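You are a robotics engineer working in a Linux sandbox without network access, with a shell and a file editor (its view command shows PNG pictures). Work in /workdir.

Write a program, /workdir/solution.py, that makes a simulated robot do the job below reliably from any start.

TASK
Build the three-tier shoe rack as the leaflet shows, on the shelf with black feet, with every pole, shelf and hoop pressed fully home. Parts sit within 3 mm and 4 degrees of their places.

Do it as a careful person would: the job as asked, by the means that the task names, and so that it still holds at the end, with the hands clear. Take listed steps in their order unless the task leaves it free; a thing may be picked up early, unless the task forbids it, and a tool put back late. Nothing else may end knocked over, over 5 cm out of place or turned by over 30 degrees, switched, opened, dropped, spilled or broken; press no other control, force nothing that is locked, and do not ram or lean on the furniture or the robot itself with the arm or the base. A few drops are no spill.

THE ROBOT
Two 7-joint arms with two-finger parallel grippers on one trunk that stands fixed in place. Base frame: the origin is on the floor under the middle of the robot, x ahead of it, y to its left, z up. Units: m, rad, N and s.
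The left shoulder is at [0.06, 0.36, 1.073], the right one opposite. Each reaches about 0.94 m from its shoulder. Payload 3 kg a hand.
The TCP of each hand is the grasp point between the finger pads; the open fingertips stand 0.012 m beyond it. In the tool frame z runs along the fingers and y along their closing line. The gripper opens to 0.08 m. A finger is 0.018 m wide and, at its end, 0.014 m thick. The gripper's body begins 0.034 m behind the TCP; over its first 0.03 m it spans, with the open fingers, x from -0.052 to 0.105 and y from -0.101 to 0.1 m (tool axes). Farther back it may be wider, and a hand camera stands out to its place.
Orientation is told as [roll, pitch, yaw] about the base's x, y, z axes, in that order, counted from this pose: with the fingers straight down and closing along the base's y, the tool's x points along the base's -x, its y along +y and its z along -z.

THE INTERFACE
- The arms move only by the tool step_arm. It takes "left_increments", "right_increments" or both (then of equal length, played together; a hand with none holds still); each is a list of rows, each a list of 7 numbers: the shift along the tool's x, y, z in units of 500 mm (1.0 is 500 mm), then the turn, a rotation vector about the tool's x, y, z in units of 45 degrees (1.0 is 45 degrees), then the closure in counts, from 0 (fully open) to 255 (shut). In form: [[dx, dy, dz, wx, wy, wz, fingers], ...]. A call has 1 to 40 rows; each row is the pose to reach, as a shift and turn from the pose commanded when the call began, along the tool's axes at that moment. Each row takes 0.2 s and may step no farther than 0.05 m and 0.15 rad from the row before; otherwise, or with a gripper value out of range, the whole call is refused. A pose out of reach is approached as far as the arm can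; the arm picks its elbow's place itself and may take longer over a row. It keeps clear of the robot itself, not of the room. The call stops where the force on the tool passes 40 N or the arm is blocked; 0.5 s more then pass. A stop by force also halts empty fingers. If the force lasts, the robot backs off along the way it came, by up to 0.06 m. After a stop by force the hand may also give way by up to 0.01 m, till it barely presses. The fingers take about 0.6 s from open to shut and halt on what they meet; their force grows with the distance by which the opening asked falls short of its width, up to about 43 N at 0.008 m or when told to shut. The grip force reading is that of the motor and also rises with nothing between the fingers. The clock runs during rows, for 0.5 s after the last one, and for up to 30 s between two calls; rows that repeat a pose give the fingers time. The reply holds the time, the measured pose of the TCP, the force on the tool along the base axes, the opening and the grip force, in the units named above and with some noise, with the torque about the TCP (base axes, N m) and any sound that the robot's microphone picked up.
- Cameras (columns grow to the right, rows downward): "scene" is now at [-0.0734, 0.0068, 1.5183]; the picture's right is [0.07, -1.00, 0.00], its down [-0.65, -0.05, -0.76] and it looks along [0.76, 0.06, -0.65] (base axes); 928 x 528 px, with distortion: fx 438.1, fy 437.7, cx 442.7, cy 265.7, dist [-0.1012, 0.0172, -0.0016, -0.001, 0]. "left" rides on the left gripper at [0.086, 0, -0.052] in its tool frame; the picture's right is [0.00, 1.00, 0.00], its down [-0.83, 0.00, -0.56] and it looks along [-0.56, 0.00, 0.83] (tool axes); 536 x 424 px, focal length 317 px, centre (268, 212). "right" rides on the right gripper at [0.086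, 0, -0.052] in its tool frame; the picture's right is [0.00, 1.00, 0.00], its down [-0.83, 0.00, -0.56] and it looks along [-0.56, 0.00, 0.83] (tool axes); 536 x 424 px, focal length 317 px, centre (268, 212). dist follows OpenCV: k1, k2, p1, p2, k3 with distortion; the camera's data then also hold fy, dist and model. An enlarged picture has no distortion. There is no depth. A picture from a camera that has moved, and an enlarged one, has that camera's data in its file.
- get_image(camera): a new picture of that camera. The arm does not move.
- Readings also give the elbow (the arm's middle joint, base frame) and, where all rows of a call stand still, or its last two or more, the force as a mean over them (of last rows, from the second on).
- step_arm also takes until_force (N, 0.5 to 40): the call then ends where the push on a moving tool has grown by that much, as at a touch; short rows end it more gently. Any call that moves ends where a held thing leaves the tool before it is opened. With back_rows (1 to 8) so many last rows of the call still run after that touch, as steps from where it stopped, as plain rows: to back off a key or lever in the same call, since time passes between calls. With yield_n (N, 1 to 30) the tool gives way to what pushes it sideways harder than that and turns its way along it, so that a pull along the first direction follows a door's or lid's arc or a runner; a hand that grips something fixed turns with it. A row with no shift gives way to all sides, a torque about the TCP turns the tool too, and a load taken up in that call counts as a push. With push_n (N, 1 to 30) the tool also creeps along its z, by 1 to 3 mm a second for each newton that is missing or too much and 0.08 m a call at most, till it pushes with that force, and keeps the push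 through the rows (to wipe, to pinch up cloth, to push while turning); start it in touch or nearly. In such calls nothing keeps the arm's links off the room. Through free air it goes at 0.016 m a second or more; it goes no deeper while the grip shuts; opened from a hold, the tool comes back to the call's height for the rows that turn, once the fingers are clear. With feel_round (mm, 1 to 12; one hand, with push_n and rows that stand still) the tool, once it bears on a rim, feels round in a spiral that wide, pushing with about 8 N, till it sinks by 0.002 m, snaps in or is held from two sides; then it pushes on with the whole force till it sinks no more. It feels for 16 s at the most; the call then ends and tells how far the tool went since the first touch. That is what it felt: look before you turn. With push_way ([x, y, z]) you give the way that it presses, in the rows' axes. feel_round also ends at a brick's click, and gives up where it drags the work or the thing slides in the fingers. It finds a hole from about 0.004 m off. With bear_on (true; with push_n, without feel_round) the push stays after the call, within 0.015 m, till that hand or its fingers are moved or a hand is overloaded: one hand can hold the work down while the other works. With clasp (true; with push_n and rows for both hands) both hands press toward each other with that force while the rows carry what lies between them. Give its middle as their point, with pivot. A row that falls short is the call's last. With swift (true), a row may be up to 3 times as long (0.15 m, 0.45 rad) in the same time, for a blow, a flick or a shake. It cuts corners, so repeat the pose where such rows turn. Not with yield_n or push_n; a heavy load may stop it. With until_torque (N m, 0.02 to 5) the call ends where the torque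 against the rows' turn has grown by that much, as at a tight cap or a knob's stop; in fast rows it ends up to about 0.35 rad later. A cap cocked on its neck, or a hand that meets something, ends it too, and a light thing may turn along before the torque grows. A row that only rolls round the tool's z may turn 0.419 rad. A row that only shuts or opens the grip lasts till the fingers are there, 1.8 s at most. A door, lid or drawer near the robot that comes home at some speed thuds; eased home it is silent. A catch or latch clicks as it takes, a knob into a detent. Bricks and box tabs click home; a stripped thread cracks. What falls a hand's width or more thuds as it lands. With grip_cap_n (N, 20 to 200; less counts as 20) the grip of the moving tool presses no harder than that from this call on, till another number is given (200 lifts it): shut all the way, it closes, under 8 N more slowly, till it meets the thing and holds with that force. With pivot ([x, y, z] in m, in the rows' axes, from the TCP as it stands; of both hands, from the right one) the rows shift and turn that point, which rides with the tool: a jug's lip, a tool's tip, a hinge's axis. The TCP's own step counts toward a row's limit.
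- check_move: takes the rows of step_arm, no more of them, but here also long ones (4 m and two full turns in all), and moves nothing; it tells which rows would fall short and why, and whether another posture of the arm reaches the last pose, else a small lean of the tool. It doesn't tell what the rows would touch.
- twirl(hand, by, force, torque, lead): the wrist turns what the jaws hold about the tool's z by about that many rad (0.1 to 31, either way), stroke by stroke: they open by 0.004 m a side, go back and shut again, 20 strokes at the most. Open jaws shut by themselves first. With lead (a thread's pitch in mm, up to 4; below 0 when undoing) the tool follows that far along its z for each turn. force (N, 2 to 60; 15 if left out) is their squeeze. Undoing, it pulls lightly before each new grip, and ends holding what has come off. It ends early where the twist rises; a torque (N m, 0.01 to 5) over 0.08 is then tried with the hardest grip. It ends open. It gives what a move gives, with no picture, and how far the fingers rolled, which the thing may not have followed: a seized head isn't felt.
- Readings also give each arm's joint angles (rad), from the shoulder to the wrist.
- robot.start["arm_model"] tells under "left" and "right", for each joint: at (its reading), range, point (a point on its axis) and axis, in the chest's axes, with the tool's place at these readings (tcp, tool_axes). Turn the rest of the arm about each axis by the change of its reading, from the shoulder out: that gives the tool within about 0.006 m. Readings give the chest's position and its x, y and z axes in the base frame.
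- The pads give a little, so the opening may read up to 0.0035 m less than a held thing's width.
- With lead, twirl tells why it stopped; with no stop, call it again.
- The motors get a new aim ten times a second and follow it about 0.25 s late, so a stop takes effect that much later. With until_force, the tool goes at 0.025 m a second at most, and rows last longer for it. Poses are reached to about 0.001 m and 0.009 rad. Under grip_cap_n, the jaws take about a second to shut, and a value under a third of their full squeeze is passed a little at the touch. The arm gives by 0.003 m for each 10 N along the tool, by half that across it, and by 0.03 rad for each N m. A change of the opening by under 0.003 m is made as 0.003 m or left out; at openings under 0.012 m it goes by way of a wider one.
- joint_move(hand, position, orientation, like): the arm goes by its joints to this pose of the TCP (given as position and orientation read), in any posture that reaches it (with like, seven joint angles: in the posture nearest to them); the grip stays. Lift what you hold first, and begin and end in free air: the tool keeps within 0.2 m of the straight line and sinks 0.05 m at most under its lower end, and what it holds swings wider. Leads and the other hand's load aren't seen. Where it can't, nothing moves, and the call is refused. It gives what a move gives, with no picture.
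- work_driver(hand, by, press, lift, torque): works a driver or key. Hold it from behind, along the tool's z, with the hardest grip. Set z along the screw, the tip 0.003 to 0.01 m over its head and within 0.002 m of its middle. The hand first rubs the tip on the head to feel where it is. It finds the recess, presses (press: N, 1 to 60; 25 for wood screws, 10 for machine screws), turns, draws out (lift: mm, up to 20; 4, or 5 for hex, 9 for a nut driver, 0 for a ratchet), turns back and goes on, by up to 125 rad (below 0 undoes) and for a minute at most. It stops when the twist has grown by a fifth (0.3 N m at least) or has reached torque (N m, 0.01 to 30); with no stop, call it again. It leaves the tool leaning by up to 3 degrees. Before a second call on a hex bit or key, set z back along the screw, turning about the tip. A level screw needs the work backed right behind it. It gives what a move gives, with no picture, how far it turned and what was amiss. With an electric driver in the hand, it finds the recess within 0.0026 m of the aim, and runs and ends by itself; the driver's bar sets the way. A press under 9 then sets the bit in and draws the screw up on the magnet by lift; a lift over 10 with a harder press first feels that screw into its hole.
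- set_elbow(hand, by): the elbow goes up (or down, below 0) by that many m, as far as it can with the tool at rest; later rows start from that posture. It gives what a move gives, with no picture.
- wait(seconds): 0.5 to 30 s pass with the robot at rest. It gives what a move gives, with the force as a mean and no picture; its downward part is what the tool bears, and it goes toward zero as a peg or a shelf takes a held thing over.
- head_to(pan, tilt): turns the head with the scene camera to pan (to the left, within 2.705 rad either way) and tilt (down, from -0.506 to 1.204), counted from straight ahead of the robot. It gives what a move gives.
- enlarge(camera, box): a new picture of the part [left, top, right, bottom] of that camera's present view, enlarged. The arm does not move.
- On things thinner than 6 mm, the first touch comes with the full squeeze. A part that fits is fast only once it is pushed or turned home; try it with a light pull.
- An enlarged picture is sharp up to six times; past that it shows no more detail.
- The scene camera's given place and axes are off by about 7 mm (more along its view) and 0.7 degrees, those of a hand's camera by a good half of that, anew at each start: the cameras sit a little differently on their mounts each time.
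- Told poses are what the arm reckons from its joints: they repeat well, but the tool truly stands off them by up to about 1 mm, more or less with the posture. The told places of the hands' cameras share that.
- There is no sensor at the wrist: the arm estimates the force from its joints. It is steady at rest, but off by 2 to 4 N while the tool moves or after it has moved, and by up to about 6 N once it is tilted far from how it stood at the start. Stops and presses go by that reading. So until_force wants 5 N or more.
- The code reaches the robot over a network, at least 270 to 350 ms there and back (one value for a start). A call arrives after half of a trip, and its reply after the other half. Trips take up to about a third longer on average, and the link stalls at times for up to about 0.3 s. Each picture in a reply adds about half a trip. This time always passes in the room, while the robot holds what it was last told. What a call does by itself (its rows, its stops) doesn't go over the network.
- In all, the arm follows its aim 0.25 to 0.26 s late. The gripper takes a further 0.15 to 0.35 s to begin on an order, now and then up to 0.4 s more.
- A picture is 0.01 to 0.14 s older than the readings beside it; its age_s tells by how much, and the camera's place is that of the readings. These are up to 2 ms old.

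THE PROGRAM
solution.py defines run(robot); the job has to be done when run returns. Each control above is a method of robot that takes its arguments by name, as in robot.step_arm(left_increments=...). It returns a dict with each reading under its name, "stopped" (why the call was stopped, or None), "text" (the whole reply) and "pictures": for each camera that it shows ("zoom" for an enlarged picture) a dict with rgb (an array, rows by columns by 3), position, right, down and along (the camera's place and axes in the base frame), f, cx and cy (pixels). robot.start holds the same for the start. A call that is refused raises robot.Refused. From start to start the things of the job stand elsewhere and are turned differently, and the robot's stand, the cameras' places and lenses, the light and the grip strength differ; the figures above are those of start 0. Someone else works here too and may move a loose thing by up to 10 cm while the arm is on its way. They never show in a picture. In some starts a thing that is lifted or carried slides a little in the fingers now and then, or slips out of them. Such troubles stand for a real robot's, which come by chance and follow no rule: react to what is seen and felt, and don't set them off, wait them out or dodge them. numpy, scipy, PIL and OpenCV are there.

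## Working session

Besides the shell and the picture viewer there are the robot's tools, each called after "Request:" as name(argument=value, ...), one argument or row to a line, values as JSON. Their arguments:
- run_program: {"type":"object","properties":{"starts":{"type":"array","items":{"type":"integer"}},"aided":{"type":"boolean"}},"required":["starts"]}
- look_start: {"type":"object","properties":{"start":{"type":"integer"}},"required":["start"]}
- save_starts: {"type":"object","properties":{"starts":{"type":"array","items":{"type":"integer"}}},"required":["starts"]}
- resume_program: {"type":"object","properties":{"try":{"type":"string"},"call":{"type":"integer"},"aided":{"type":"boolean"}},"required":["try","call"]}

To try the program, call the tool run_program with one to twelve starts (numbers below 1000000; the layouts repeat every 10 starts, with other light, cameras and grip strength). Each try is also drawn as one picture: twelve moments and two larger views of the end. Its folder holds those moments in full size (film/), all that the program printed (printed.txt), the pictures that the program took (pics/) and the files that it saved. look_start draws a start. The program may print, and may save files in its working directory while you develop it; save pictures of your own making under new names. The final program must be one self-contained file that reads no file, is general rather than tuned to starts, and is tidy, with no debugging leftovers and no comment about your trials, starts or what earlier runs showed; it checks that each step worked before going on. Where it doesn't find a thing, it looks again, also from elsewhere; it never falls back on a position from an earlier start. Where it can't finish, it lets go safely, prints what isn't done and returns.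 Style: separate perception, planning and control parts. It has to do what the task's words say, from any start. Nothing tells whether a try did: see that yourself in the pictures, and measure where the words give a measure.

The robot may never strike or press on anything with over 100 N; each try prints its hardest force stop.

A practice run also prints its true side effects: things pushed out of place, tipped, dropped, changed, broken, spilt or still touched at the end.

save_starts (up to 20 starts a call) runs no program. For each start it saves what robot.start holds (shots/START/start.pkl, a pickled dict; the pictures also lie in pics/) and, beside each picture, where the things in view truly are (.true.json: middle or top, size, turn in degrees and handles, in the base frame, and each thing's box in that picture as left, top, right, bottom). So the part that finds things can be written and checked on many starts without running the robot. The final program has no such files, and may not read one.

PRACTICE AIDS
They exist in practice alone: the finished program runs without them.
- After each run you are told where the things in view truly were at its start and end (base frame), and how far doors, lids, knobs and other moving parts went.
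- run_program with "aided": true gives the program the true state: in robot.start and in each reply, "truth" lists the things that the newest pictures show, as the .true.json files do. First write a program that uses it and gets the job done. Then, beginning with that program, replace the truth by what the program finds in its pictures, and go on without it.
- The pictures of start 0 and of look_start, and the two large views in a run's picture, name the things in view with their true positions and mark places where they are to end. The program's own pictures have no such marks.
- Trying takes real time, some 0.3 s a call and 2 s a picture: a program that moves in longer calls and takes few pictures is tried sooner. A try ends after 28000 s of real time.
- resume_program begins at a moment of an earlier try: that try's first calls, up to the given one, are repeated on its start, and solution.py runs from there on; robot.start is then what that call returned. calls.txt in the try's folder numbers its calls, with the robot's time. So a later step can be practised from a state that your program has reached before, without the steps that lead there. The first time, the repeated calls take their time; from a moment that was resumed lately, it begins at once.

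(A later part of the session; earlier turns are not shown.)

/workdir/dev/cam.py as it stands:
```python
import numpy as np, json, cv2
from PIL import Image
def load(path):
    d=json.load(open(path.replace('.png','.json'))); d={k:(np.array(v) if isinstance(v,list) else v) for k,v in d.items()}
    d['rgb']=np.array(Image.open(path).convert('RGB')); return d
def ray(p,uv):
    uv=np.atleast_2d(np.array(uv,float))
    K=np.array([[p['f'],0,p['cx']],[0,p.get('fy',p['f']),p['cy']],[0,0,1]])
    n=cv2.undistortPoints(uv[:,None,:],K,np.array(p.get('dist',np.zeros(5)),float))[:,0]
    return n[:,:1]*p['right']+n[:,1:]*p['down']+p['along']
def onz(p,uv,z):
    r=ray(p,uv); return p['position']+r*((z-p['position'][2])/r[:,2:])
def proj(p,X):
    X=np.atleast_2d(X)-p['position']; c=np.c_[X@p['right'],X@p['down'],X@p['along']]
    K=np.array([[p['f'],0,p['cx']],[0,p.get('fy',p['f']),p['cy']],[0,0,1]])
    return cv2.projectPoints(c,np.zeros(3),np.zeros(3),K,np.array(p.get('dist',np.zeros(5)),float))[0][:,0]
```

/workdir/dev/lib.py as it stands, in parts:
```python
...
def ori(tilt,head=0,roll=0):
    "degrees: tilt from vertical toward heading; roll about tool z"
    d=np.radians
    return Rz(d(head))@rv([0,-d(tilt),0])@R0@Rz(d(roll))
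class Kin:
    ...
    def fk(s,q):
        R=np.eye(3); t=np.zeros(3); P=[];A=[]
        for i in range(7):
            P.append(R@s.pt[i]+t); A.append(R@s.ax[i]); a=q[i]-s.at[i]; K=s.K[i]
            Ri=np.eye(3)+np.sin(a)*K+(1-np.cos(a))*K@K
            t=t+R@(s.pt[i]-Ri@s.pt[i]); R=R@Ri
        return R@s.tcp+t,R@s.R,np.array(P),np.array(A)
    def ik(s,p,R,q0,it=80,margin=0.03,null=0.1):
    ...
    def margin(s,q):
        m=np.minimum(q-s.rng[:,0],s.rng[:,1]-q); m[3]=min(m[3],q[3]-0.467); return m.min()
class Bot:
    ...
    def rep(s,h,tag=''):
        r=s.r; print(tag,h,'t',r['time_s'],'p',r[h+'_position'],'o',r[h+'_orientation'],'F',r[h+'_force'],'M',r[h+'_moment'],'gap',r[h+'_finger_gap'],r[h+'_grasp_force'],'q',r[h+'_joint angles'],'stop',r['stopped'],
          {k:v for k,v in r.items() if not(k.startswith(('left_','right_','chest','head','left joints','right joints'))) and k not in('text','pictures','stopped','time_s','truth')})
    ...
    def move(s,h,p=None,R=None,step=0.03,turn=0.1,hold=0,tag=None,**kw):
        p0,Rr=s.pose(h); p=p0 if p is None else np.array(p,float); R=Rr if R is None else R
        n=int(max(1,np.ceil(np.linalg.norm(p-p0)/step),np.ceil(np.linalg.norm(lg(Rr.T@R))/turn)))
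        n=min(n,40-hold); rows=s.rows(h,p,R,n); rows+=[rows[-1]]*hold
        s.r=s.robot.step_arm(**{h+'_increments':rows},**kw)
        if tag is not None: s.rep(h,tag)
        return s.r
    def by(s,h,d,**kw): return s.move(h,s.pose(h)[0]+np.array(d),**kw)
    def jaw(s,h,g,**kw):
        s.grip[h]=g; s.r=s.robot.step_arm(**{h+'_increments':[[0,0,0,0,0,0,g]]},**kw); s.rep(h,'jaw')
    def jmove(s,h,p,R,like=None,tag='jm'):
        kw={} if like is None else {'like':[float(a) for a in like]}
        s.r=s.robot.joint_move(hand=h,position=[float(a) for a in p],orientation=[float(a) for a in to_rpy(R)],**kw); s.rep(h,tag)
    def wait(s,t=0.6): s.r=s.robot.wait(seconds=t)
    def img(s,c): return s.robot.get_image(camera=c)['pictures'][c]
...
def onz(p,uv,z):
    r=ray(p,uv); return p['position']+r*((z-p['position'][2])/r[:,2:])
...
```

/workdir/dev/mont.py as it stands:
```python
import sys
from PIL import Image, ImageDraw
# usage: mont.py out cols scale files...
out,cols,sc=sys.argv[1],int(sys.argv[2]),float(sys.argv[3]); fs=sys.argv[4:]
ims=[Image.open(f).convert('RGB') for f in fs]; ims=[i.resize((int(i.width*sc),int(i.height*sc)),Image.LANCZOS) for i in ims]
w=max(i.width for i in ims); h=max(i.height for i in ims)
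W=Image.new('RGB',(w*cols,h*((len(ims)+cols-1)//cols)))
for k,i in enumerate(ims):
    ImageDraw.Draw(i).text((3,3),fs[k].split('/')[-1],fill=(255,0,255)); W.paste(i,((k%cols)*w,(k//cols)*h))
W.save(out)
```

View /workdir/pics/m1.png

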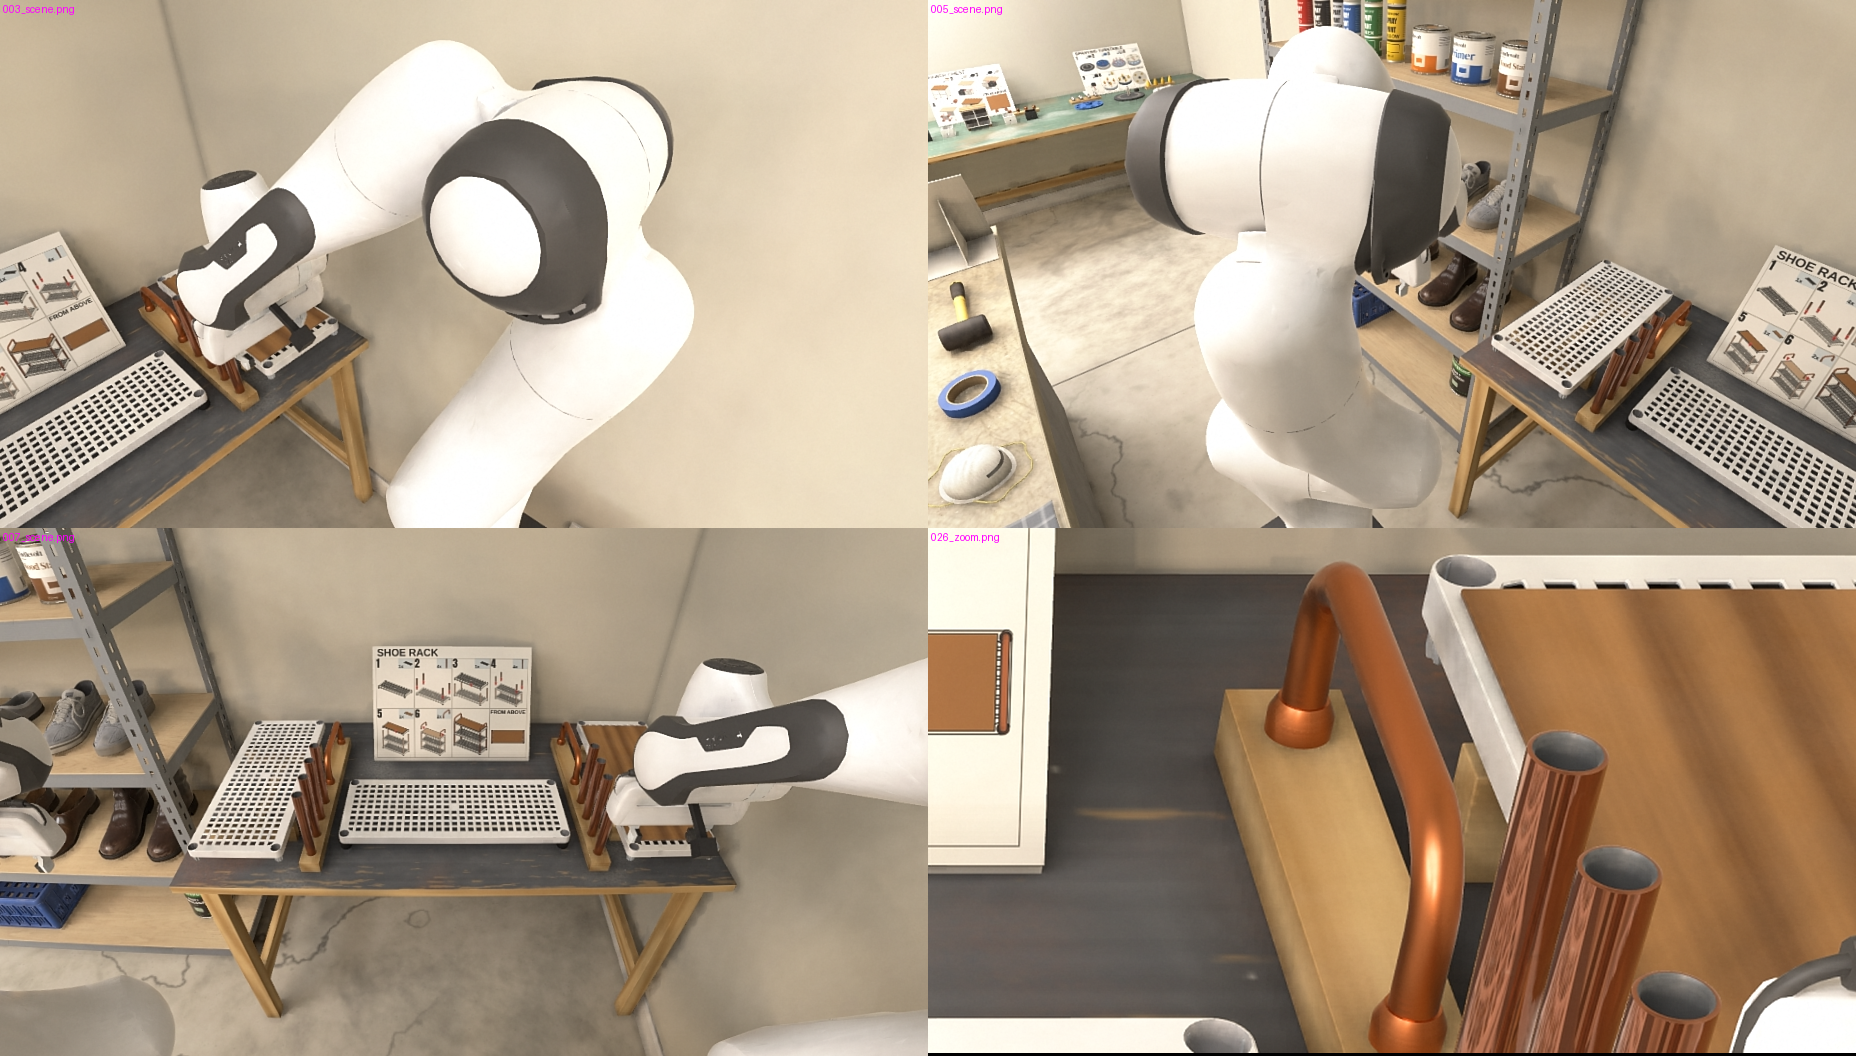

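View /workdir/pics/m2.png

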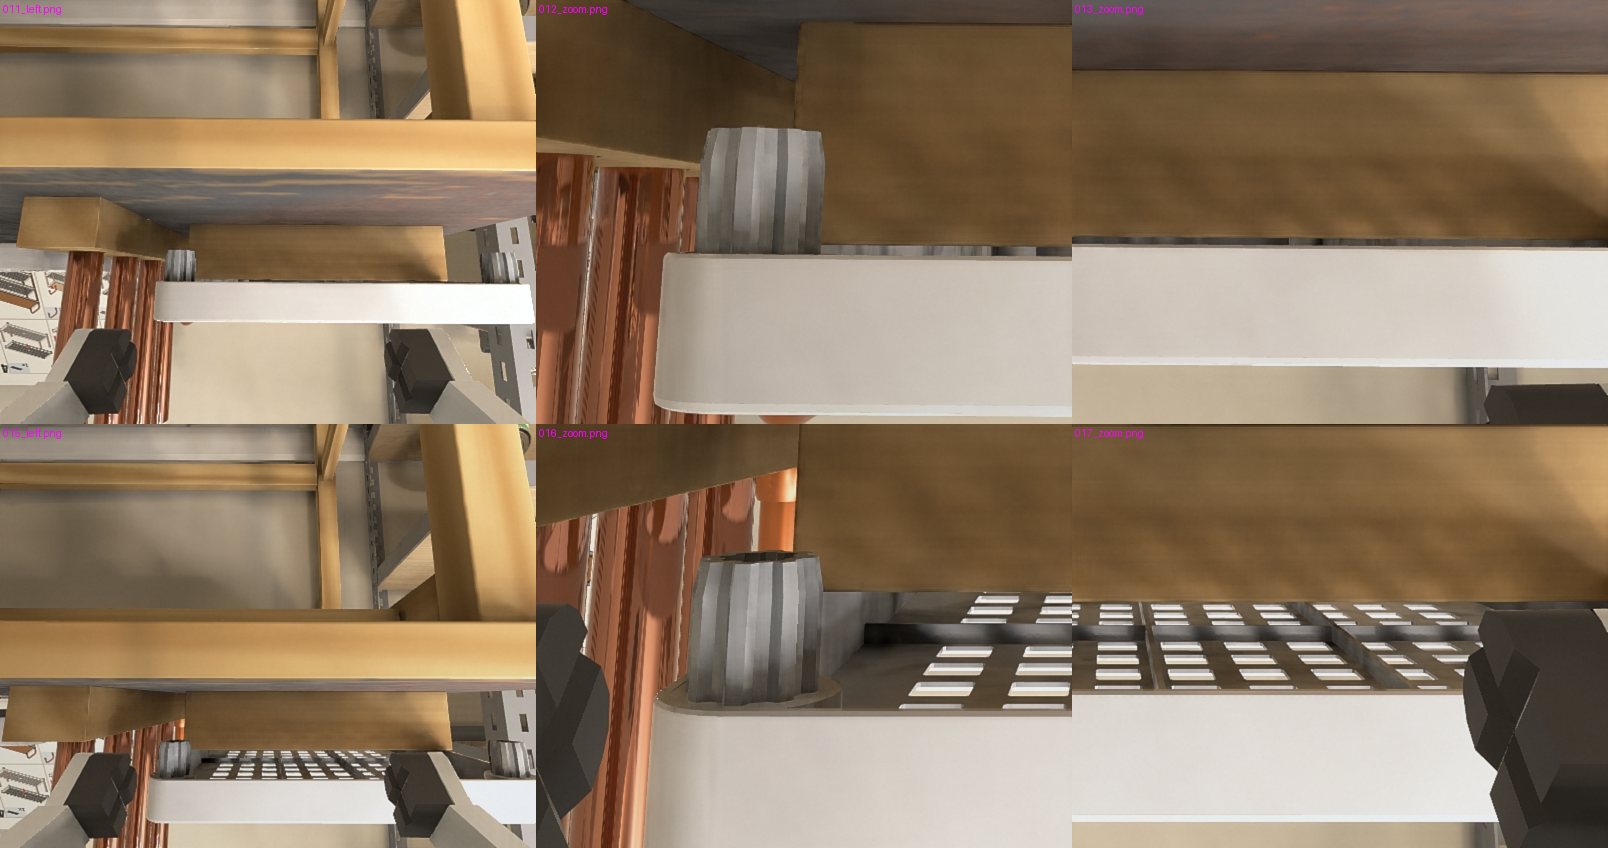

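```bash
cd /workdir
cat > dev/k1.py <<'EOF'
import sys,pickle; sys.path.insert(0,'dev')
from lib import *
import cam
p=cam.load('runs/004_start5/pics/007_scene.png')
print('baseboard',onz(p,[[622,975-528],[655,1040-528]],0.0), onz(p,[[630,975-528],[664,1040-528]],0.08))
p=cam.load('runs/004_start5/pics/005_scene.png')
print('rack foot',onz(p,[[1463-928,452]],0.0))
print('bench', onz(p,[[1000-928,232],[1100-928,520]],0.74),onz(p,[[1000-928,232],[1100-928,520]],0.9))
st=pickle.load(open('shots/4/start.pkl','rb'))
K={h:Kin(st,h) for h in('left','right')}
for h in K:
    x,R,P,A=K[h].fk(np.zeros(7)); print(h,x,R.ravel()); print(np.c_[P,A])
rng=np.random.default_rng(0)
def best(h,p,R,n=14):
    k=K[h]; out=[]
    for i in range(n):
        q0=k.at if i==0 else rng.uniform(k.rng[:,0],k.rng[:,1])*0.8
        q,e=k.ik(np.array(p),R,q0)
        if e<1e-3: out.append((round(k.margin(q),2),q,k.fk(q)[2][3]))
    out.sort(key=lambda a:-a[0]); res=[]
    for o in out:
        if all(np.abs(o[1]-r[1]).max()>1.2 for r in res): res.append(o)
    return res[:4]
if __name__=='__main__':
  for nm,p,R in [('shelf pick r90',[0.56,0.42,0.795],ori(90,0,90)),('shelf pick r-90',[0.56,0.42,0.795],ori(90,0,-90)),
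    ('shelf place r90',[0.765,0.2,0.97],ori(90,-90,90)),('shelf place r-90',[0.765,0.2,0.97],ori(90,-90,-90)),
    ('shelf place hi r90',[0.765,0.2,1.17],ori(90,-90,90)),('shelf place hi r-90',[0.765,0.2,1.17],ori(90,-90,-90)),
    ('pole near 30',[0.6,0.27,0.91],ori(30,0,0)),('pole far 30',[0.88,0.2,1.15],ori(30,0,0)),('pole near 45',[0.6,0.27,0.91],ori(45,0,0)),('pole far 45',[0.88,0.2,1.15],ori(45,0,0)),('pole near 45 180',[0.6,0.27,0.91],ori(45,0,180)),('pole far 45 180',[0.88,0.2,1.15],ori(45,0,180)),
    ('hoop',[0.92,0.27,0.845],ori(60,0,0)),('hoop',[0.92,0.27,0.845],ori(60,0,180))]:
    print(nm)
    for m,q,e in best('left',p,R): print('   ',m,q.round(2),'elbow',e.round(2))
EOF
time python3 dev/k1.py
```

```text
baseboard [[ 0.7512 -0.6228  0.    ]
 [ 0.5216 -0.6701  0.    ]] [[ 0.7069 -0.6168  0.08  ]
 [ 0.4889 -0.6624  0.08  ]]
rack foot [[0.7997 0.6727 0.    ]]
bench [[-0.2693  1.9408  0.74  ]
 [-0.2247  0.6628  0.74  ]] [[-0.236   1.562   0.9   ]
 [-0.2004  0.5434  0.9   ]]
left [-0.0281  0.3601  1.98  ] [ 1.     -0.0001 -0.      0.0001  1.     -0.0001  0.      0.0001  1.    ]
[[ 0.0599  0.3602  1.0729  0.      0.     -1.    ]
 [ 0.0599  0.3602  1.0729 -0.0001  1.      0.    ]
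 [ 0.0598  0.3602  1.3889  0.      0.     -1.    ]
 [ 0.1424  0.3602  1.389  -0.0001  1.      0.    ]
 [ 0.0599  0.3602  1.773   0.0001  0.0001 -1.    ]
 [ 0.0599  0.3602  1.773  -0.0001  1.      0.0001]
 [-0.0281  0.3602  1.88    0.      0.0001 -1.    ]]
right [-0.0282 -0.3598  1.9798] [ 1.     -0.0001 -0.0001  0.0001  1.     -0.      0.0001  0.      1.    ]
[[ 0.0599 -0.3598  1.0729  0.      0.      1.    ]
 [ 0.0599 -0.3598  1.0729 -0.      1.      0.    ]
 [ 0.06   -0.3598  1.3889 -0.     -0.      1.    ]
 [ 0.1424 -0.3598  1.3889 -0.      1.      0.    ]
 [ 0.0599 -0.3599  1.7728 -0.0001 -0.      1.    ]
 [ 0.0599 -0.3599  1.7728 -0.0001  1.      0.    ]
 [-0.0281 -0.3599  1.8798 -0.0001 -0.      1.    ]]
shelf pick r90
    0.49 [-1.49  1.2   0.84  2.5   2.37  1.17  0.8 ] elbow [0.15 0.67 1.14]
    0.11 [ 1.49  1.62 -0.87  2.5  -2.37  1.17 -3.53] elbow [0.15 0.05 1.01]
shelf pick r-90
    0.46 [-1.41  1.13  0.81  2.51  2.4   1.23 -2.28] elbow [0.17 0.66 1.16]
    0.35 [ 1.26  1.34 -0.84  2.54 -2.51  1.39 -0.6 ] elbow [0.22 0.07 1.09]
shelf place r90
    0.22 [-0.88  1.51  1.34  1.5   0.23  0.99 -3.41] elbow [0.32 0.55 1.07]
    0.16 [ 2.25 -1.56 -1.76  1.5   0.15  0.98 -3.37] elbow [0.32 0.55 1.06]
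shelf place r-90
    0.85 [-0.22  0.88  0.21  1.41  1.39  1.53 -0.7 ] elbow [0.35 0.41 1.21]
    0.4 [ 2.33 -1.33 -1.96  1.48  0.51  1.05 -0.41] elbow [0.33 0.54 1.12]
    0.16 [-0.89  1.57  1.39  1.5   0.14  0.97 -0.22] elbow [0.32 0.55 1.06]
shelf place hi r90
    0.36 [ 2.23 -1.37 -1.55  1.5   0.17  0.98 -3.1 ] elbow [0.31 0.55 1.14]
    0.27 [-2.44 -1.01  1.87  1.47  2.4   2.17 -3.38] elbow [0.33 0.24 1.22]
shelf place hi r-90
    0.95 [-0.18  0.59  0.15  1.42  1.47  1.59 -0.43] elbow [0.3  0.39 1.29]
    0.59 [ 2.25 -1.14 -1.74  1.48  0.51  1.05 -0.14] elbow [0.31 0.54 1.19]
    0.38 [-2.49 -0.92  1.99  1.45  2.27  2.11 -0.29] elbow [0.32 0.25 1.24]
pole near 30
    0.67 [ 1.64  0.9  -1.35  2.37  1.69  0.56 -0.91] elbow [0.12 0.1  1.25]
    0.67 [-0.79  0.32  0.83  2.37 -1.48  0.21  1.37] elbow [0.21 0.43 1.36]
    0.67 [-1.53 -0.82  1.84  2.37  1.65  0.49 -0.92] elbow [0.13 0.11 1.27]
    0.5 [ 0.52  0.22 -0.47  2.48 -0.78 -0.08  0.88] elbow [0.2  0.32 1.37]
pole far 30
    0.56 [ 0.17  0.69  0.07  1.03 -0.19  0.91  0.29] elbow [0.32 0.31 1.26]
    0.5 [-2.34 -1.09  1.79  0.97  1.13  1.16 -0.14] elbow [0.32 0.21 1.2 ]
    0.49 [-0.36  1.05  1.3   0.96 -1.28  1.22  0.59] elbow [0.35 0.39 1.21]
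    0.1 [ 2.76 -1.14 -1.68  0.95 -1.44  1.29  0.6 ] elbow [0.36 0.39 1.2 ]
pole near 45
    0.63 [-1.45 -1.04  1.81  2.39  2.24  0.51 -1.26] elbow [0.1  0.07 1.22]
    0.59 [ 1.63  0.86 -1.27  2.36  2.28  0.38 -1.42] elbow [0.12 0.1  1.26]
    0.56 [ 1.78 -1.17 -1.7   2.48 -2.28  0.94  1.5 ] elbow [0.2  0.63 1.19]
    0.55 [-1.35  1.14  1.44  2.47 -2.27  0.92  1.53] elbow [0.2  0.63 1.2 ]
pole far 45
    0.89 [ 0.49  0.6  -0.38  1.36  0.07  0.45  0.21] elbow [0.29 0.27 1.29]
    0.81 [-0.42  0.79  0.95  1.28 -1.17  0.73  0.78] elbow [0.32 0.4  1.26]
    0.65 [-2.14 -1.08  1.78  1.27  1.25  0.78 -0.3 ] elbow [0.28 0.16 1.21]
pole near 45 180
    0.6 [-1.29  0.86  1.37  2.44 -2.23  0.71 -1.44] elbow [0.21 0.58 1.27]
    0.43 [ 1.46  0.62 -1.13  2.29  2.44  0.2   1.37] elbow [0.16 0.16 1.31]
    0.14 [ 0.48  0.24 -0.35  2.23 -2.72  0.1  -0.26] elbow [0.21 0.32 1.36]
    0.04 [ 1.01  0.43 -0.85  2.61 -0.17 -0.53 -2.63] elbow [0.21 0.24 1.34]
pole far 45 180
    0.88 [ 0.21  0.57 -0.01  1.35 -0.31  0.46 -2.72] elbow [0.3  0.31 1.29]
    0.29 [ 2.57 -1.11 -1.69  1.26 -1.64  1.01 -2.32] elbow [0.35 0.45 1.2 ]
hoop
    0.35 [ 0.42  1.35 -0.38  0.82  1.85 -0.09 -1.36] elbow [0.37 0.26 1.07]
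    0.27 [ 0.31  1.24 -0.36  1.2  -0.04 -0.3   0.43] elbow [0.38 0.29 1.1 ]
    0.17 [-2.43 -1.55  2.09  0.96  2.16  0.19 -1.01] elbow [0.35 0.21 1.04]
    0.1 [-2.76 -1.31  2.47  1.11 -0.62 -0.31  1.24] elbow [0.38 0.29 1.09]
hoop
    0.38 [ 0.08  1.24 -0.14  0.84 -1.92 -0.04 -1.1 ] elbow [0.39 0.35 1.1 ]
    0.32 [ 0.35  1.34 -0.22  0.78  1.77 -0.15  1.71] elbow [0.37 0.27 1.07]
    0.27 [ 0.33  1.25 -0.43  1.2  -0.18 -0.3  -2.53] elbow [0.38 0.29 1.1 ]
    0.23 [ 2.64 -1.48 -2.09  1.07 -2.41  0.43 -1.74] elbow [0.37 0.45 1.06]
real	0m2.436s
user	0m2.495s
sys	0m0.070s
```

```bash
cd /workdir; python3 - <<'EOF'
import sys; sys.path.insert(0,'dev')
from cam import *
ims=[]
for f in ['runs/004_start5/pics/007_scene.png','runs/004_start5/pics/003_scene.png','shots/2/pics/000_right.png']:
  p=load(f)
  xs=np.arange(1.6,0.0,-0.003); ys=np.arange(0.2,-1.4,-0.003)
  X,Y=np.meshgrid(xs,ys,indexing='ij')
  uv=proj(p,np.c_[X.ravel(),Y.ravel(),np.full(X.size,0.0)]).reshape(*X.shape,2).astype(np.float32)
  im=cv2.remap(p['rgb'],uv[...,0],uv[...,1],cv2.INTER_CUBIC)
  for x in np.arange(0.1,1.6,0.1): cv2.putText(im,f'{x:.1f}',(0,int((1.6-x)/.003)),0,0.4,(255,0,0)); cv2.line(im,(25,int((1.6-x)/.003)),(45,int((1.6-x)/.003)),(255,0,0))
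  for y in np.arange(-1.3,0.2,0.1): cv2.putText(im,f'{y:.1f}'[1:],(int((0.2-y)/.003),520),0,0.4,(255,0,0)); cv2.line(im,(int((0.2-y)/.003),400),(int((0.2-y)/.003),530),(255,0,0))
  ims.append(im)
Image.fromarray(np.hstack(ims)).save('pics/m1.png')
EOF
```

```text
(no output)
```

View /workdir/pics/m1.png

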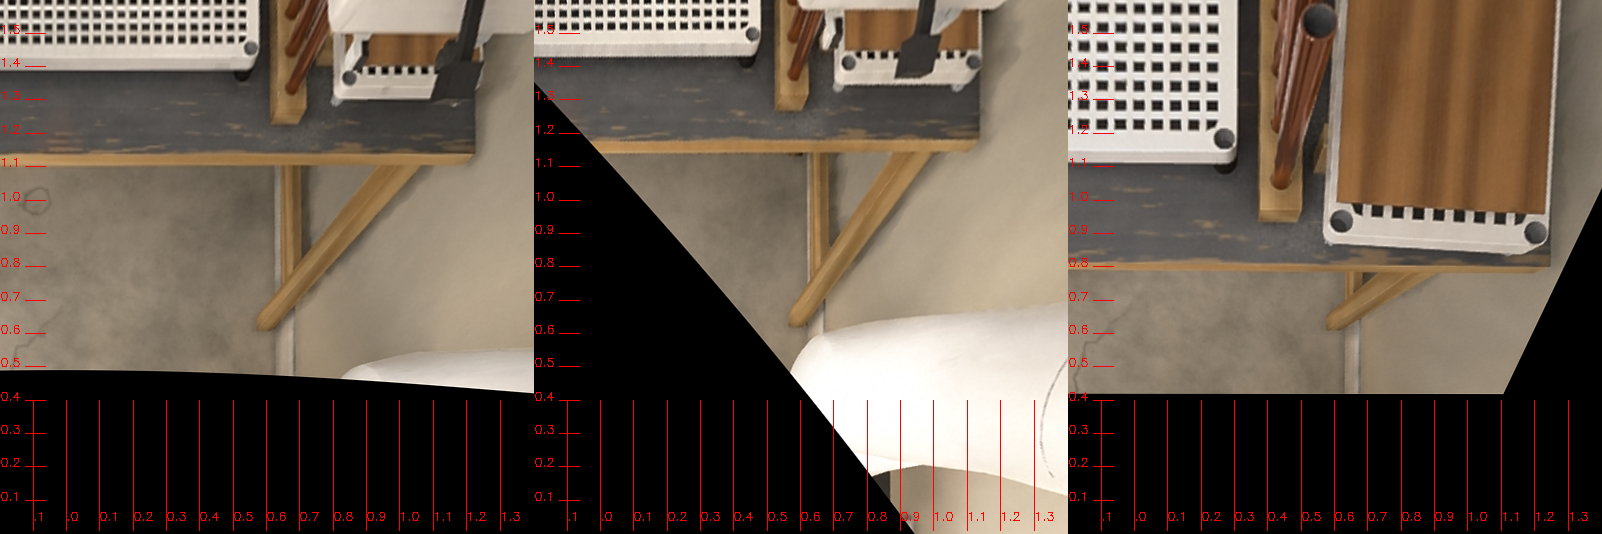

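```bash
cd /workdir; cat > dev/k2.py <<'EOF'
import sys,pickle; sys.path.insert(0,'dev')
from lib import *
st=pickle.load(open('shots/4/start.pkl','rb'))
K={h:Kin(st,h) for h in('left','right')}
rng=np.random.default_rng(0)
def mani(h,p,R,n=120,show=7,mm=0.08):
    k=K[h]; out=[]
    for i in range(n):
        q0=rng.uniform(k.rng[:,0],k.rng[:,1])*0.95; q0[1]=abs(q0[1]); q0[0]*=0.6; q0[2]*=0.6; q0[3]=rng.uniform(1,2.6)
        q,e=k.ik(np.array(p),R,q0,null=0,it=40)
        if e<1e-3 and abs(q[0])<2.0 and abs(q[2])<2.0 and k.margin(q)>mm: out.append((q,k.fk(q)[2]))
    out.sort(key=lambda o:(np.round(o[0][4]/3),o[1][3][1])); res=[]
    for o in out:
        if all(np.abs(o[0]-r[0]).max()>0.6 for r in res): res.append(o)
    for q,P in res[:show]: print('    m %.2f'%k.margin(q),q.round(2),'elb',P[3].round(2),'wr',P[4].round(2))
if __name__=='__main__':
  for hd in(0,-20):
    for roll in(90,-90):
        print('pick',hd,roll, 'cam side y',ori(90,hd,roll)[1,0].round(1)); mani('right',[0.56,-0.5,0.797],ori(90,hd,roll))
        print('up',hd,roll); mani('right',[0.6,-0.48,1.2],ori(90,hd,roll))
        print('place',hd,roll); mani('right',[0.765,-0.27,1.17],ori(90,hd+90,roll),show=4)
EOF
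time python3 dev/k2.py
```

```text
pick 0 90 cam side y 1.0
    m 0.15 [ 0.94  1.29 -0.84  2.53 -2.72  1.62 -0.64] elb [ 0.3  -0.14  1.11] wr [ 0.35 -0.43  0.85]
    m 0.18 [-1.9   1.55  1.    2.37  2.16  0.67 -2.46] elb [ 0.02 -0.68  1.04] wr [ 0.35 -0.57  0.85]
    m 0.49 [-1.3   0.89  0.66  2.46  2.38  1.27 -1.98] elb [ 0.18 -0.62  1.22] wr [ 0.35 -0.54  0.88]
    m 0.25 [-0.67  0.67  0.17  2.51  2.61  1.55 -1.68] elb [ 0.27 -0.51  1.27] wr [ 0.35 -0.51  0.88]
up 0 90
    m 0.17 [ 1.22 -1.56 -1.32  2.43 -2.68  0.55 -3.44] elb [ 0.03 -0.68  1.1 ] wr [ 0.39 -0.56  1.17]
    m 0.16 [-1.94  1.48  1.83  2.42 -2.71  0.51 -3.35] elb [ 0.02 -0.68  1.12] wr [ 0.39 -0.57  1.18]
    m 0.14 [ 0.2  -0.38 -0.43  2.41  2.72  0.5  -1.35] elb [ 0.02 -0.4   1.39] wr [ 0.39 -0.46  1.29]
    m 0.22 [-0.51 -0.36  0.25  2.45  2.64  0.61 -1.06] elb [ 0.04 -0.32  1.4 ] wr [ 0.39 -0.44  1.28]
    m 0.26 [-1.12 -0.54  0.81  2.49  2.6   0.75 -0.75] elb [ 0.06 -0.23  1.37] wr [ 0.39 -0.42  1.26]
    m 0.18 [ 1.52  1.18 -1.96  2.57  2.68  1.09 -0.15] elb [ 0.15 -0.08  1.22] wr [ 0.39 -0.39  1.21]
place 0 90
    m 0.16 [-0.98  1.56  1.74  1.45 -0.1   1.1   0.19] elb [ 0.3  -0.58  1.09] wr [ 0.68 -0.48  1.15]
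    m 0.66 [-0.95  1.07  1.3   1.42  0.6   1.21 -0.17] elb [ 0.29 -0.55  1.21] wr [ 0.68 -0.48  1.19]
    m 0.91 [-0.6   0.7   0.62  1.38  1.18  1.52 -0.37] elb [ 0.3  -0.46  1.27] wr [ 0.68 -0.48  1.2 ]
    m 0.89 [-0.16  0.62 -0.04  1.36  1.52  1.76 -0.42] elb [ 0.31 -0.4   1.28] wr [ 0.68 -0.48  1.21]
pick 0 -90 cam side y -1.0
    m 0.09 [ 1.23  1.64 -0.88  2.49 -2.47  1.4  -3.48] elb [ 0.23 -0.09  1.  ] wr [ 0.35 -0.42  0.83]
    m 0.38 [-1.77  1.35  0.94  2.4   2.19  0.85  0.82] elb [ 0.06 -0.69  1.1 ] wr [ 0.35 -0.56  0.86]
    m 0.33 [-0.9   0.72  0.35  2.5   2.53  1.47  1.36] elb [ 0.25 -0.55  1.26] wr [ 0.35 -0.52  0.88]
    m 0.10 [-0.27  0.66 -0.14  2.53  2.76  1.65  1.63] elb [ 0.31 -0.44  1.27] wr [ 0.35 -0.49  0.88]
up 0 -90
    m 0.17 [-1.93  1.52  1.83  2.42 -2.69  0.53 -0.26] elb [ 0.02 -0.68  1.11] wr [ 0.39 -0.57  1.18]
    m 0.14 [ 1.19 -1.43 -1.31  2.41 -2.73  0.5  -0.15] elb [ 0.02 -0.68  1.14] wr [ 0.39 -0.57  1.19]
    m 0.13 [ 0.24 -0.39 -0.47  2.41  2.73  0.49  1.76] elb [ 0.02 -0.41  1.39] wr [ 0.39 -0.46  1.29]
place 0 -90
    m 0.22 [-0.99  1.51  1.69  1.45 -0.02  1.1  -3.  ] elb [ 0.3  -0.58  1.1 ] wr [ 0.68 -0.48  1.16]
    m 0.25 [-0.88  0.93  1.12  1.41  0.8   1.3  -3.4 ] elb [ 0.29 -0.52  1.23] wr [ 0.68 -0.48  1.19]
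    m 0.11 [-0.46  0.65  0.4   1.37  1.3   1.6  -3.54] elb [ 0.3  -0.44  1.28] wr [ 0.68 -0.48  1.2 ]
    m 0.09 [ 0.09  0.65 -0.4   1.36  1.7   1.88 -3.55] elb [ 0.31 -0.37  1.28] wr [ 0.68 -0.48  1.21]
pick -20 90 cam side y 0.9
    m 0.11 [ 0.41  0.76 -0.46  2.54 -2.75  1.54 -1.25] elb [ 0.32 -0.29  1.25] wr [ 0.38 -0.4   0.88]
    m 0.42 [ 1.04  1.19 -0.84  2.48 -2.44  1.21 -0.8 ] elb [ 0.27 -0.12  1.14] wr [ 0.39 -0.37  0.86]
    m 0.25 [-1.76  1.48  0.9   2.48  2.44  1.21 -2.63] elb [ 0.06 -0.69  1.05] wr [ 0.34 -0.5   0.84]
up -20 90
    m 0.12 [-1.92  1.37  1.91  2.56 -2.74  1.03 -3.16] elb [ 0.03 -0.67  1.16] wr [ 0.38 -0.49  1.2 ]
    m 0.17 [ 1.04 -0.95 -1.13  2.52 -2.69  0.85 -2.77] elb [ 0.01 -0.6   1.29] wr [ 0.38 -0.49  1.23]
    m 0.09 [ 0.38 -0.42 -0.56  2.45 -2.77  0.59 -2.11] elb [ 0.02 -0.43  1.39] wr [ 0.39 -0.45  1.28]
    m 0.11 [ 1.52  1.4  -1.86  2.46  2.75  0.62  0.08] elb [ 0.15 -0.06  1.15] wr [ 0.44 -0.33  1.19]
place -20 90
    m 0.10 [-1.12  1.63  1.75  1.8  -0.31  0.57  0.35] elb [ 0.27 -0.61  1.07] wr [ 0.62 -0.44  1.14]
    m 0.67 [-1.14  1.05  1.48  1.77  0.72  0.68 -0.28] elb [ 0.25 -0.58  1.22] wr [ 0.61 -0.44  1.19]
    m 1.17 [-0.88  0.56  0.94  1.72  1.34  1.07 -0.52] elb [ 0.24 -0.48  1.31] wr [ 0.62 -0.44  1.21]
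    m 1.24 [-0.36  0.4   0.27  1.71  1.6   1.32 -0.54] elb [ 0.25 -0.41  1.33] wr [ 0.62 -0.44  1.21]
pick -20 -90 cam side y -0.9
    m 0.09 [ 0.37  0.74 -0.44  2.54 -2.77  1.55  1.88] elb [ 0.32 -0.29  1.25] wr [ 0.37 -0.4   0.88]
    m 0.28 [-1.74  1.45  0.89  2.48  2.45  1.23  0.53] elb [ 0.07 -0.69  1.06] wr [ 0.34 -0.5   0.84]
up -20 -90
    m 0.12 [-1.93  1.36  1.91  2.56 -2.74  1.02 -0.01] elb [ 0.03 -0.67  1.17] wr [ 0.38 -0.49  1.2 ]
    m 0.17 [ 1.07 -1.   -1.15  2.52 -2.7   0.87  0.32] elb [ 0.01 -0.61  1.27] wr [ 0.38 -0.49  1.23]
    m 0.10 [ 0.43 -0.44 -0.61  2.45 -2.76  0.6   1.  ] elb [ 0.01 -0.43  1.39] wr [ 0.39 -0.45  1.27]
    m 0.09 [ 1.54  1.33 -1.86  2.45  2.77  0.59 -3.14] elb [ 0.15 -0.06  1.17] wr [ 0.44 -0.33  1.2 ]
place -20 -90
    m 0.23 [-1.14  1.49  1.69  1.81 -0.06  0.55 -2.95] elb [ 0.27 -0.61  1.11] wr [ 0.61 -0.43  1.15]
    m 0.41 [ 1.99 -1.32 -1.52  1.81  0.28  0.57 -3.17] elb [ 0.26 -0.61  1.16] wr [ 0.61 -0.43  1.17]
    m 0.22 [-1.14  1.04  1.47  1.77  0.74  0.69 -3.43] elb [ 0.25 -0.58  1.23] wr [ 0.61 -0.44  1.2 ]
    m 0.26 [ 0.88  1.1  -1.5   1.79  2.6   2.07 -3.32] elb [ 0.3  -0.19  1.21] wr [ 0.61 -0.43  1.19]
real	0m6.353s
user	0m6.465s
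sys	0m0.072s
```

```bash
cd /workdir
cat > dev/e2.py <<'EOF'
def truth(r,name): return [t for t in r['truth'] if t['name']==name] if isinstance(r['truth'],list) else [t for t in r['truth']['things'] if t['name']==name]
def show(robot,name):
    r=robot.get_image(camera='scene'); print('   TRUTH',[{k:v for k,v in t.items() if k not in('box','name')} for t in truth(r,name)]); return r['pictures']['scene']
def run(robot):
    b=Bot(robot); h='left'
    g=truth(robot.start,'grid shelf')[0]; print(g)
    c=np.array(g['centre']); a=np.radians(g['yaw']); u=np.array([np.cos(a),np.sin(a),0])
    R=ori(90,g['yaw'],-90)
    P=c-u*(0.2525-0.014); P[2]=0.795
    b.move('right',[0.42,-0.40,1.05],ori(0),tag='')
    b.move(h,[0.42,0.42,1.05],ori(0),tag='')
    pre=P-u*0.06
    q,e=b.kin[h].ik(pre+[0,0,0.15],R,[-0.9,0.66,0.4,2.6,2.5,1.3,-1.6],null=0); print(q,e)
    b.jmove(h,pre+[0,0,0.15],R,like=q)
    b.move(h,pre,R,tag='pre')
    b.img('left'); show(robot,'grid shelf')
    b.move(h,P,R,step=0.01,tag='in',until_force=10)
    b.wait(); b.rep(h,'w')
    b.jaw(h,255); b.wait(); b.rep(h,'w')
    b.img('left'); show(robot,'grid shelf')
    for dz in(0.01,0.01,0.02,0.04,0.08):
        b.by(h,[0,0,dz],step=0.01,hold=2,tag='up'); show(robot,'grid shelf')
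    b.img('left')
    b.wait(5); b.rep(h,'w'); show(robot,'grid shelf')
EOF
cat dev/lib.py dev/e2.py > solution.py
```

```text
(no output)
```

Request:
run_program(
  starts=[3],
  aided=true,
)

```text
start 3: the program ran to its end; ended at 41 s after 25 calls; force stops 0; side effects: none; picture: runs/005_start3/film.png
truly, at the start (base frame, m): footed shelf middle [0.762, -0.034, 0.76], turned -92.0 degrees; grid shelf middle [0.819, 0.417, 0.787], turned 4.0 degrees; wood-topped shelf middle [0.841, -0.494, 0.788], turned 1.0 degrees; copper pole middle [0.604, 0.265, 0.834], turned -90.0 degrees; copper pole middle [0.659, 0.264, 0.834], turned -90.0 degrees; copper pole middle [0.714, 0.264, 0.834], turned -90.0 degrees; copper pole middle [0.769, 0.264, 0.834], turned -90.0 degrees; copper pole middle [0.628, -0.328, 0.834], turned -90.0 degrees; copper pole middle [0.683, -0.329, 0.834], turned -90.0 degrees; copper pole middle [0.738, -0.329, 0.834], turned -90.0 degrees; copper pole middle [0.793, -0.329, 0.834], turned -90.0 degrees; copper hoop middle [0.929, 0.263, 0.802], turned -90.0 degrees; copper hoop middle [0.953, -0.329, 0.802], turned -90.0 degrees; drying block middle [0.833, -0.329, 0.754], turned -90.0 degrees
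truly, at the end (base frame, m): footed shelf middle [0.762, -0.034, 0.76], turned -92.0 degrees; grid shelf middle [0.86, 0.418, 0.787], turned 4.0 degrees; wood-topped shelf middle [0.841, -0.494, 0.788], turned 1.0 degrees; copper pole middle [0.604, 0.265, 0.834], turned -90.0 degrees; copper pole middle [0.659, 0.264, 0.834], turned -90.0 degrees; copper pole middle [0.714, 0.264, 0.834], turned -90.0 degrees; copper pole middle [0.769, 0.264, 0.834], turned -90.0 degrees; copper pole middle [0.628, -0.328, 0.834], turned -90.0 degrees; copper pole middle [0.683, -0.329, 0.834], turned -90.0 degrees; copper pole middle [0.738, -0.329, 0.834], turned -90.0 degrees; copper pole middle [0.793, -0.329, 0.834], turned -90.0 degrees; copper hoop middle [0.929, 0.263, 0.802], turned -90.0 degrees; copper hoop middle [0.953, -0.329, 0.802], turned -90.0 degrees; drying rest middle [0.819, 0.418, 0.762], turned -87.0 degrees; drying block middle [0.809, 0.264, 0.754], turned -90.0 degrees
 2.5, 4.9] M [0.26, 0.29, -0.29] gap 0.0189 44.6 q [-1.236, 1.038, 0.75, 2.557, 2.578, 1.422, -2.25] stop None {}
w left t 21.0 p [0.5603, 0.3995, 0.7951] o [-1.565, 0.0, 1.644] F [0.1, 2.1, 4.4] M [0.28, 0.3, -0.26] gap 0.0189 44.5 q [-1.236, 1.04, 0.75, 2.555, 2.576, 1.424, -2.25] stop None {}
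   TRUTH [{'centre': [0.819, 0.417, 0.787], 'size': [0.505, 0.2, 0.036], 'yaw': 4.0, 'tilt': 0, 'foot_top_z': [0.769, 0.805]}]
up left t 23.7 p [0.5604, 0.3988, 0.805] o [-1.567, 0.0, 1.644] F [0.4, 2.8, 1.7] M [0.25, 0.69, -0.4] gap 0.0189 45.3 q [-1.248, 1.016, 0.773, 2.574, 2.592, 1.419, -2.246] stop None {}
   TRUTH [{'centre': [0.819, 0.416, 0.79], 'size': [0.505, 0.2, 0.036], 'yaw': 4.0, 'tilt': 1, 'foot_top_z': [0.766, 0.814]}]
up left t 25.9 p [0.5605, 0.3987, 0.8146] o [-1.565, 0.0, 1.644] F [0.6, 1.6, 1.3] M [0.31, 0.66, -0.2] gap 0.0189 45.4 q [-1.265, 0.988, 0.799, 2.592, 2.611, 1.408, -2.241] stop None {}
   TRUTH [{'centre': [0.819, 0.416, 0.794], 'size': [0.505, 0.2, 0.036], 'yaw': 4.0, 'tilt': 3, 'foot_top_z': [0.764, 0.825]}]
up left t 28.3 p [0.5603, 0.3987, 0.8346] o [-1.564, 0.0, 1.642] F [1.1, 3.0, 1.1] M [0.19, 0.59, -0.37] gap 0.0189 44.8 q [-1.311, 0.941, 0.86, 2.627, 2.646, 1.379, -2.238] stop None {}
   TRUTH [{'centre': [0.818, 0.416, 0.802], 'size': [0.505, 0.2, 0.036], 'yaw': 4.0, 'tilt': 5, 'foot_top_z': [0.76, 0.844]}]
up left t 31.1 p [0.5604, 0.3992, 0.8745] o [-1.569, 0.0, 1.644] F [1.7, 3.0, 2.4] M [0.26, 0.58, -0.41] gap 0.0186 45.8 q [-1.393, 0.833, 0.99, 2.684, 2.728, 1.335, -2.206] stop None {}
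   TRUTH [{'centre': [0.815, 0.416, 0.819], 'size': [0.505, 0.2, 0.036], 'yaw': 4.0, 'tilt': 11, 'foot_top_z': [0.753, 0.884]}]
up left t 33.4 p [0.5608, 0.3995, 0.9255] o [-1.562, 0.002, 1.644] F [1.7, 2.7, 3.4] M [0.2, 0.6, -0.36] gap 0.0 34.7 q [-1.557, 0.71, 1.22, 2.738, 2.847, 1.234, -2.164] stop stopped in row 6 (left hand): the held thing left the tool; the commanded pose is now the measured one {'stopped in row 6 (left hand)': 'the held thing left the tool; the commanded pose is now the measured one'}
   TRUTH [{'centre': [0.86, 0.418, 0.787], 'size': [0.505, 0.2, 0.036], 'yaw': 4.0, 'tilt': 0, 'foot_top_z': [0.769, 0.805]}]
w left t 40.3 p [0.5608, 0.3999, 0.9252] o [-1.564, 0.0, 1.644] F [1.6, 2.3, 3.1] M [0.23, 0.58, -0.3] gap 0.0 34.2 q [-1.557, 0.712, 1.216, 2.738, 2.841, 1.236, -2.164] stop None {}
   TRUTH [{'centre': [0.86, 0.418, 0.787], 'size': [0.505, 0.2, 0.036], 'yaw': 4.0, 'tilt': 0, 'foot_top_z': [0.769, 0.805]}]
```

```bash
cd /workdir; d=runs/005_start3; head -12 $d/printed.txt | cut -c1-330; python3 dev/mont.py pics/m1.png 3 0.7 $(ls $d/pics/*left.png | sed -n 2,4p) $(ls $d/pics/*scene.png | sed -n '3p;7p;8p')
```

```text
{'name': 'grid shelf', 'centre': [0.819, 0.417, 0.787], 'size': [0.505, 0.2, 0.036], 'yaw': 4.0, 'tilt': 0, 'foot_top_z': [0.769, 0.805]}
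 right t 2.0 p [0.4196, -0.3999, 1.0496] o [0.002, -0.002, 0.0] F [-0.1, 1.6, 0.1] M [0.01, 0.06, 0.05] gap 0.0799 0.0 q [-0.016, -0.562, -0.091, 2.674, -0.054, 1.028, -0.066] stop None {}
 left t 4.9 p [0.4196, 0.4192, 1.0502] o [-0.002, -0.002, -0.002] F [1.2, -0.8, 0.0] M [0.18, 0.12, -0.02] gap 0.0799 0.0 q [0.068, -0.564, -0.223, 2.665, -0.136, 1.033, -0.052] stop None {}
[-1.0204  0.0136  0.9245  2.9145  2.8323  1.3519 -1.5757] 0.09912960153246965
jm left t 10.0 p [0.5207, 0.3965, 0.9454] o [-1.575, -0.002, 1.639] F [0.3, 3.9, 2.8] M [0.19, 0.21, -0.5] gap 0.0799 0.0 q [-1.763, 0.614, 1.4, 2.876, 2.852, 1.246, -2.107] stop None {}
pre left t 12.1 p [0.5209, 0.3953, 0.7938] o [-1.573, -0.002, 1.637] F [0.7, 3.1, 5.0] M [0.2, 0.71, -0.4] gap 0.0799 0.1 q [-1.271, 1.023, 0.696, 2.649, 2.501, 1.492, -2.264] stop None {}
   TRUTH [{'centre': [0.819, 0.417, 0.787], 'size': [0.505, 0.2, 0.036], 'yaw': 4.0, 'tilt': 0, 'foot_top_z': [0.769, 0.805]}]
in left t 16.1 p [0.5606, 0.3993, 0.7948] o [-1.561, 0.0, 1.642] F [0.2, 2.4, 4.4] M [0.05, 0.58, -0.35] gap 0.0799 0.1 q [-1.236, 1.038, 0.752, 2.555, 2.58, 1.417, -2.251] stop stopped in row 6 (left hand): the force on the tool changed by as much as was asked; the commanded pose now lies on the row's line, as far along as the 
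w left t 17.6 p [0.5603, 0.3994, 0.7947] o [-1.564, 0.0, 1.644] F [0.0, 2.6, 4.3] M [0.06, 0.61, -0.31] gap 0.0799 0.0 q [-1.236, 1.04, 0.75, 2.555, 2.576, 1.422, -2.25] stop None {}
jaw left t 19.4 p [0.5603, 0.3995, 0.7951] o [-1.564, 0.0, 1.644] F [0.1, 2.5, 4.9] M [0.26, 0.29, -0.29] gap 0.0189 44.6 q [-1.236, 1.038, 0.75, 2.557, 2.578, 1.422, -2.25] stop None {}
w left t 21.0 p [0.5603, 0.3995, 0.7951] o [-1.565, 0.0, 1.644] F [0.1, 2.1, 4.4] M [0.28, 0.3, -0.26] gap 0.0189 44.5 q [-1.236, 1.04, 0.75, 2.555, 2.576, 1.424, -2.25] stop None {}
   TRUTH [{'centre': [0.819, 0.417, 0.787], 'size': [0.505, 0.2, 0.036], 'yaw': 4.0, 'tilt': 0, 'foot_top_z': [0.769, 0.805]}]
```

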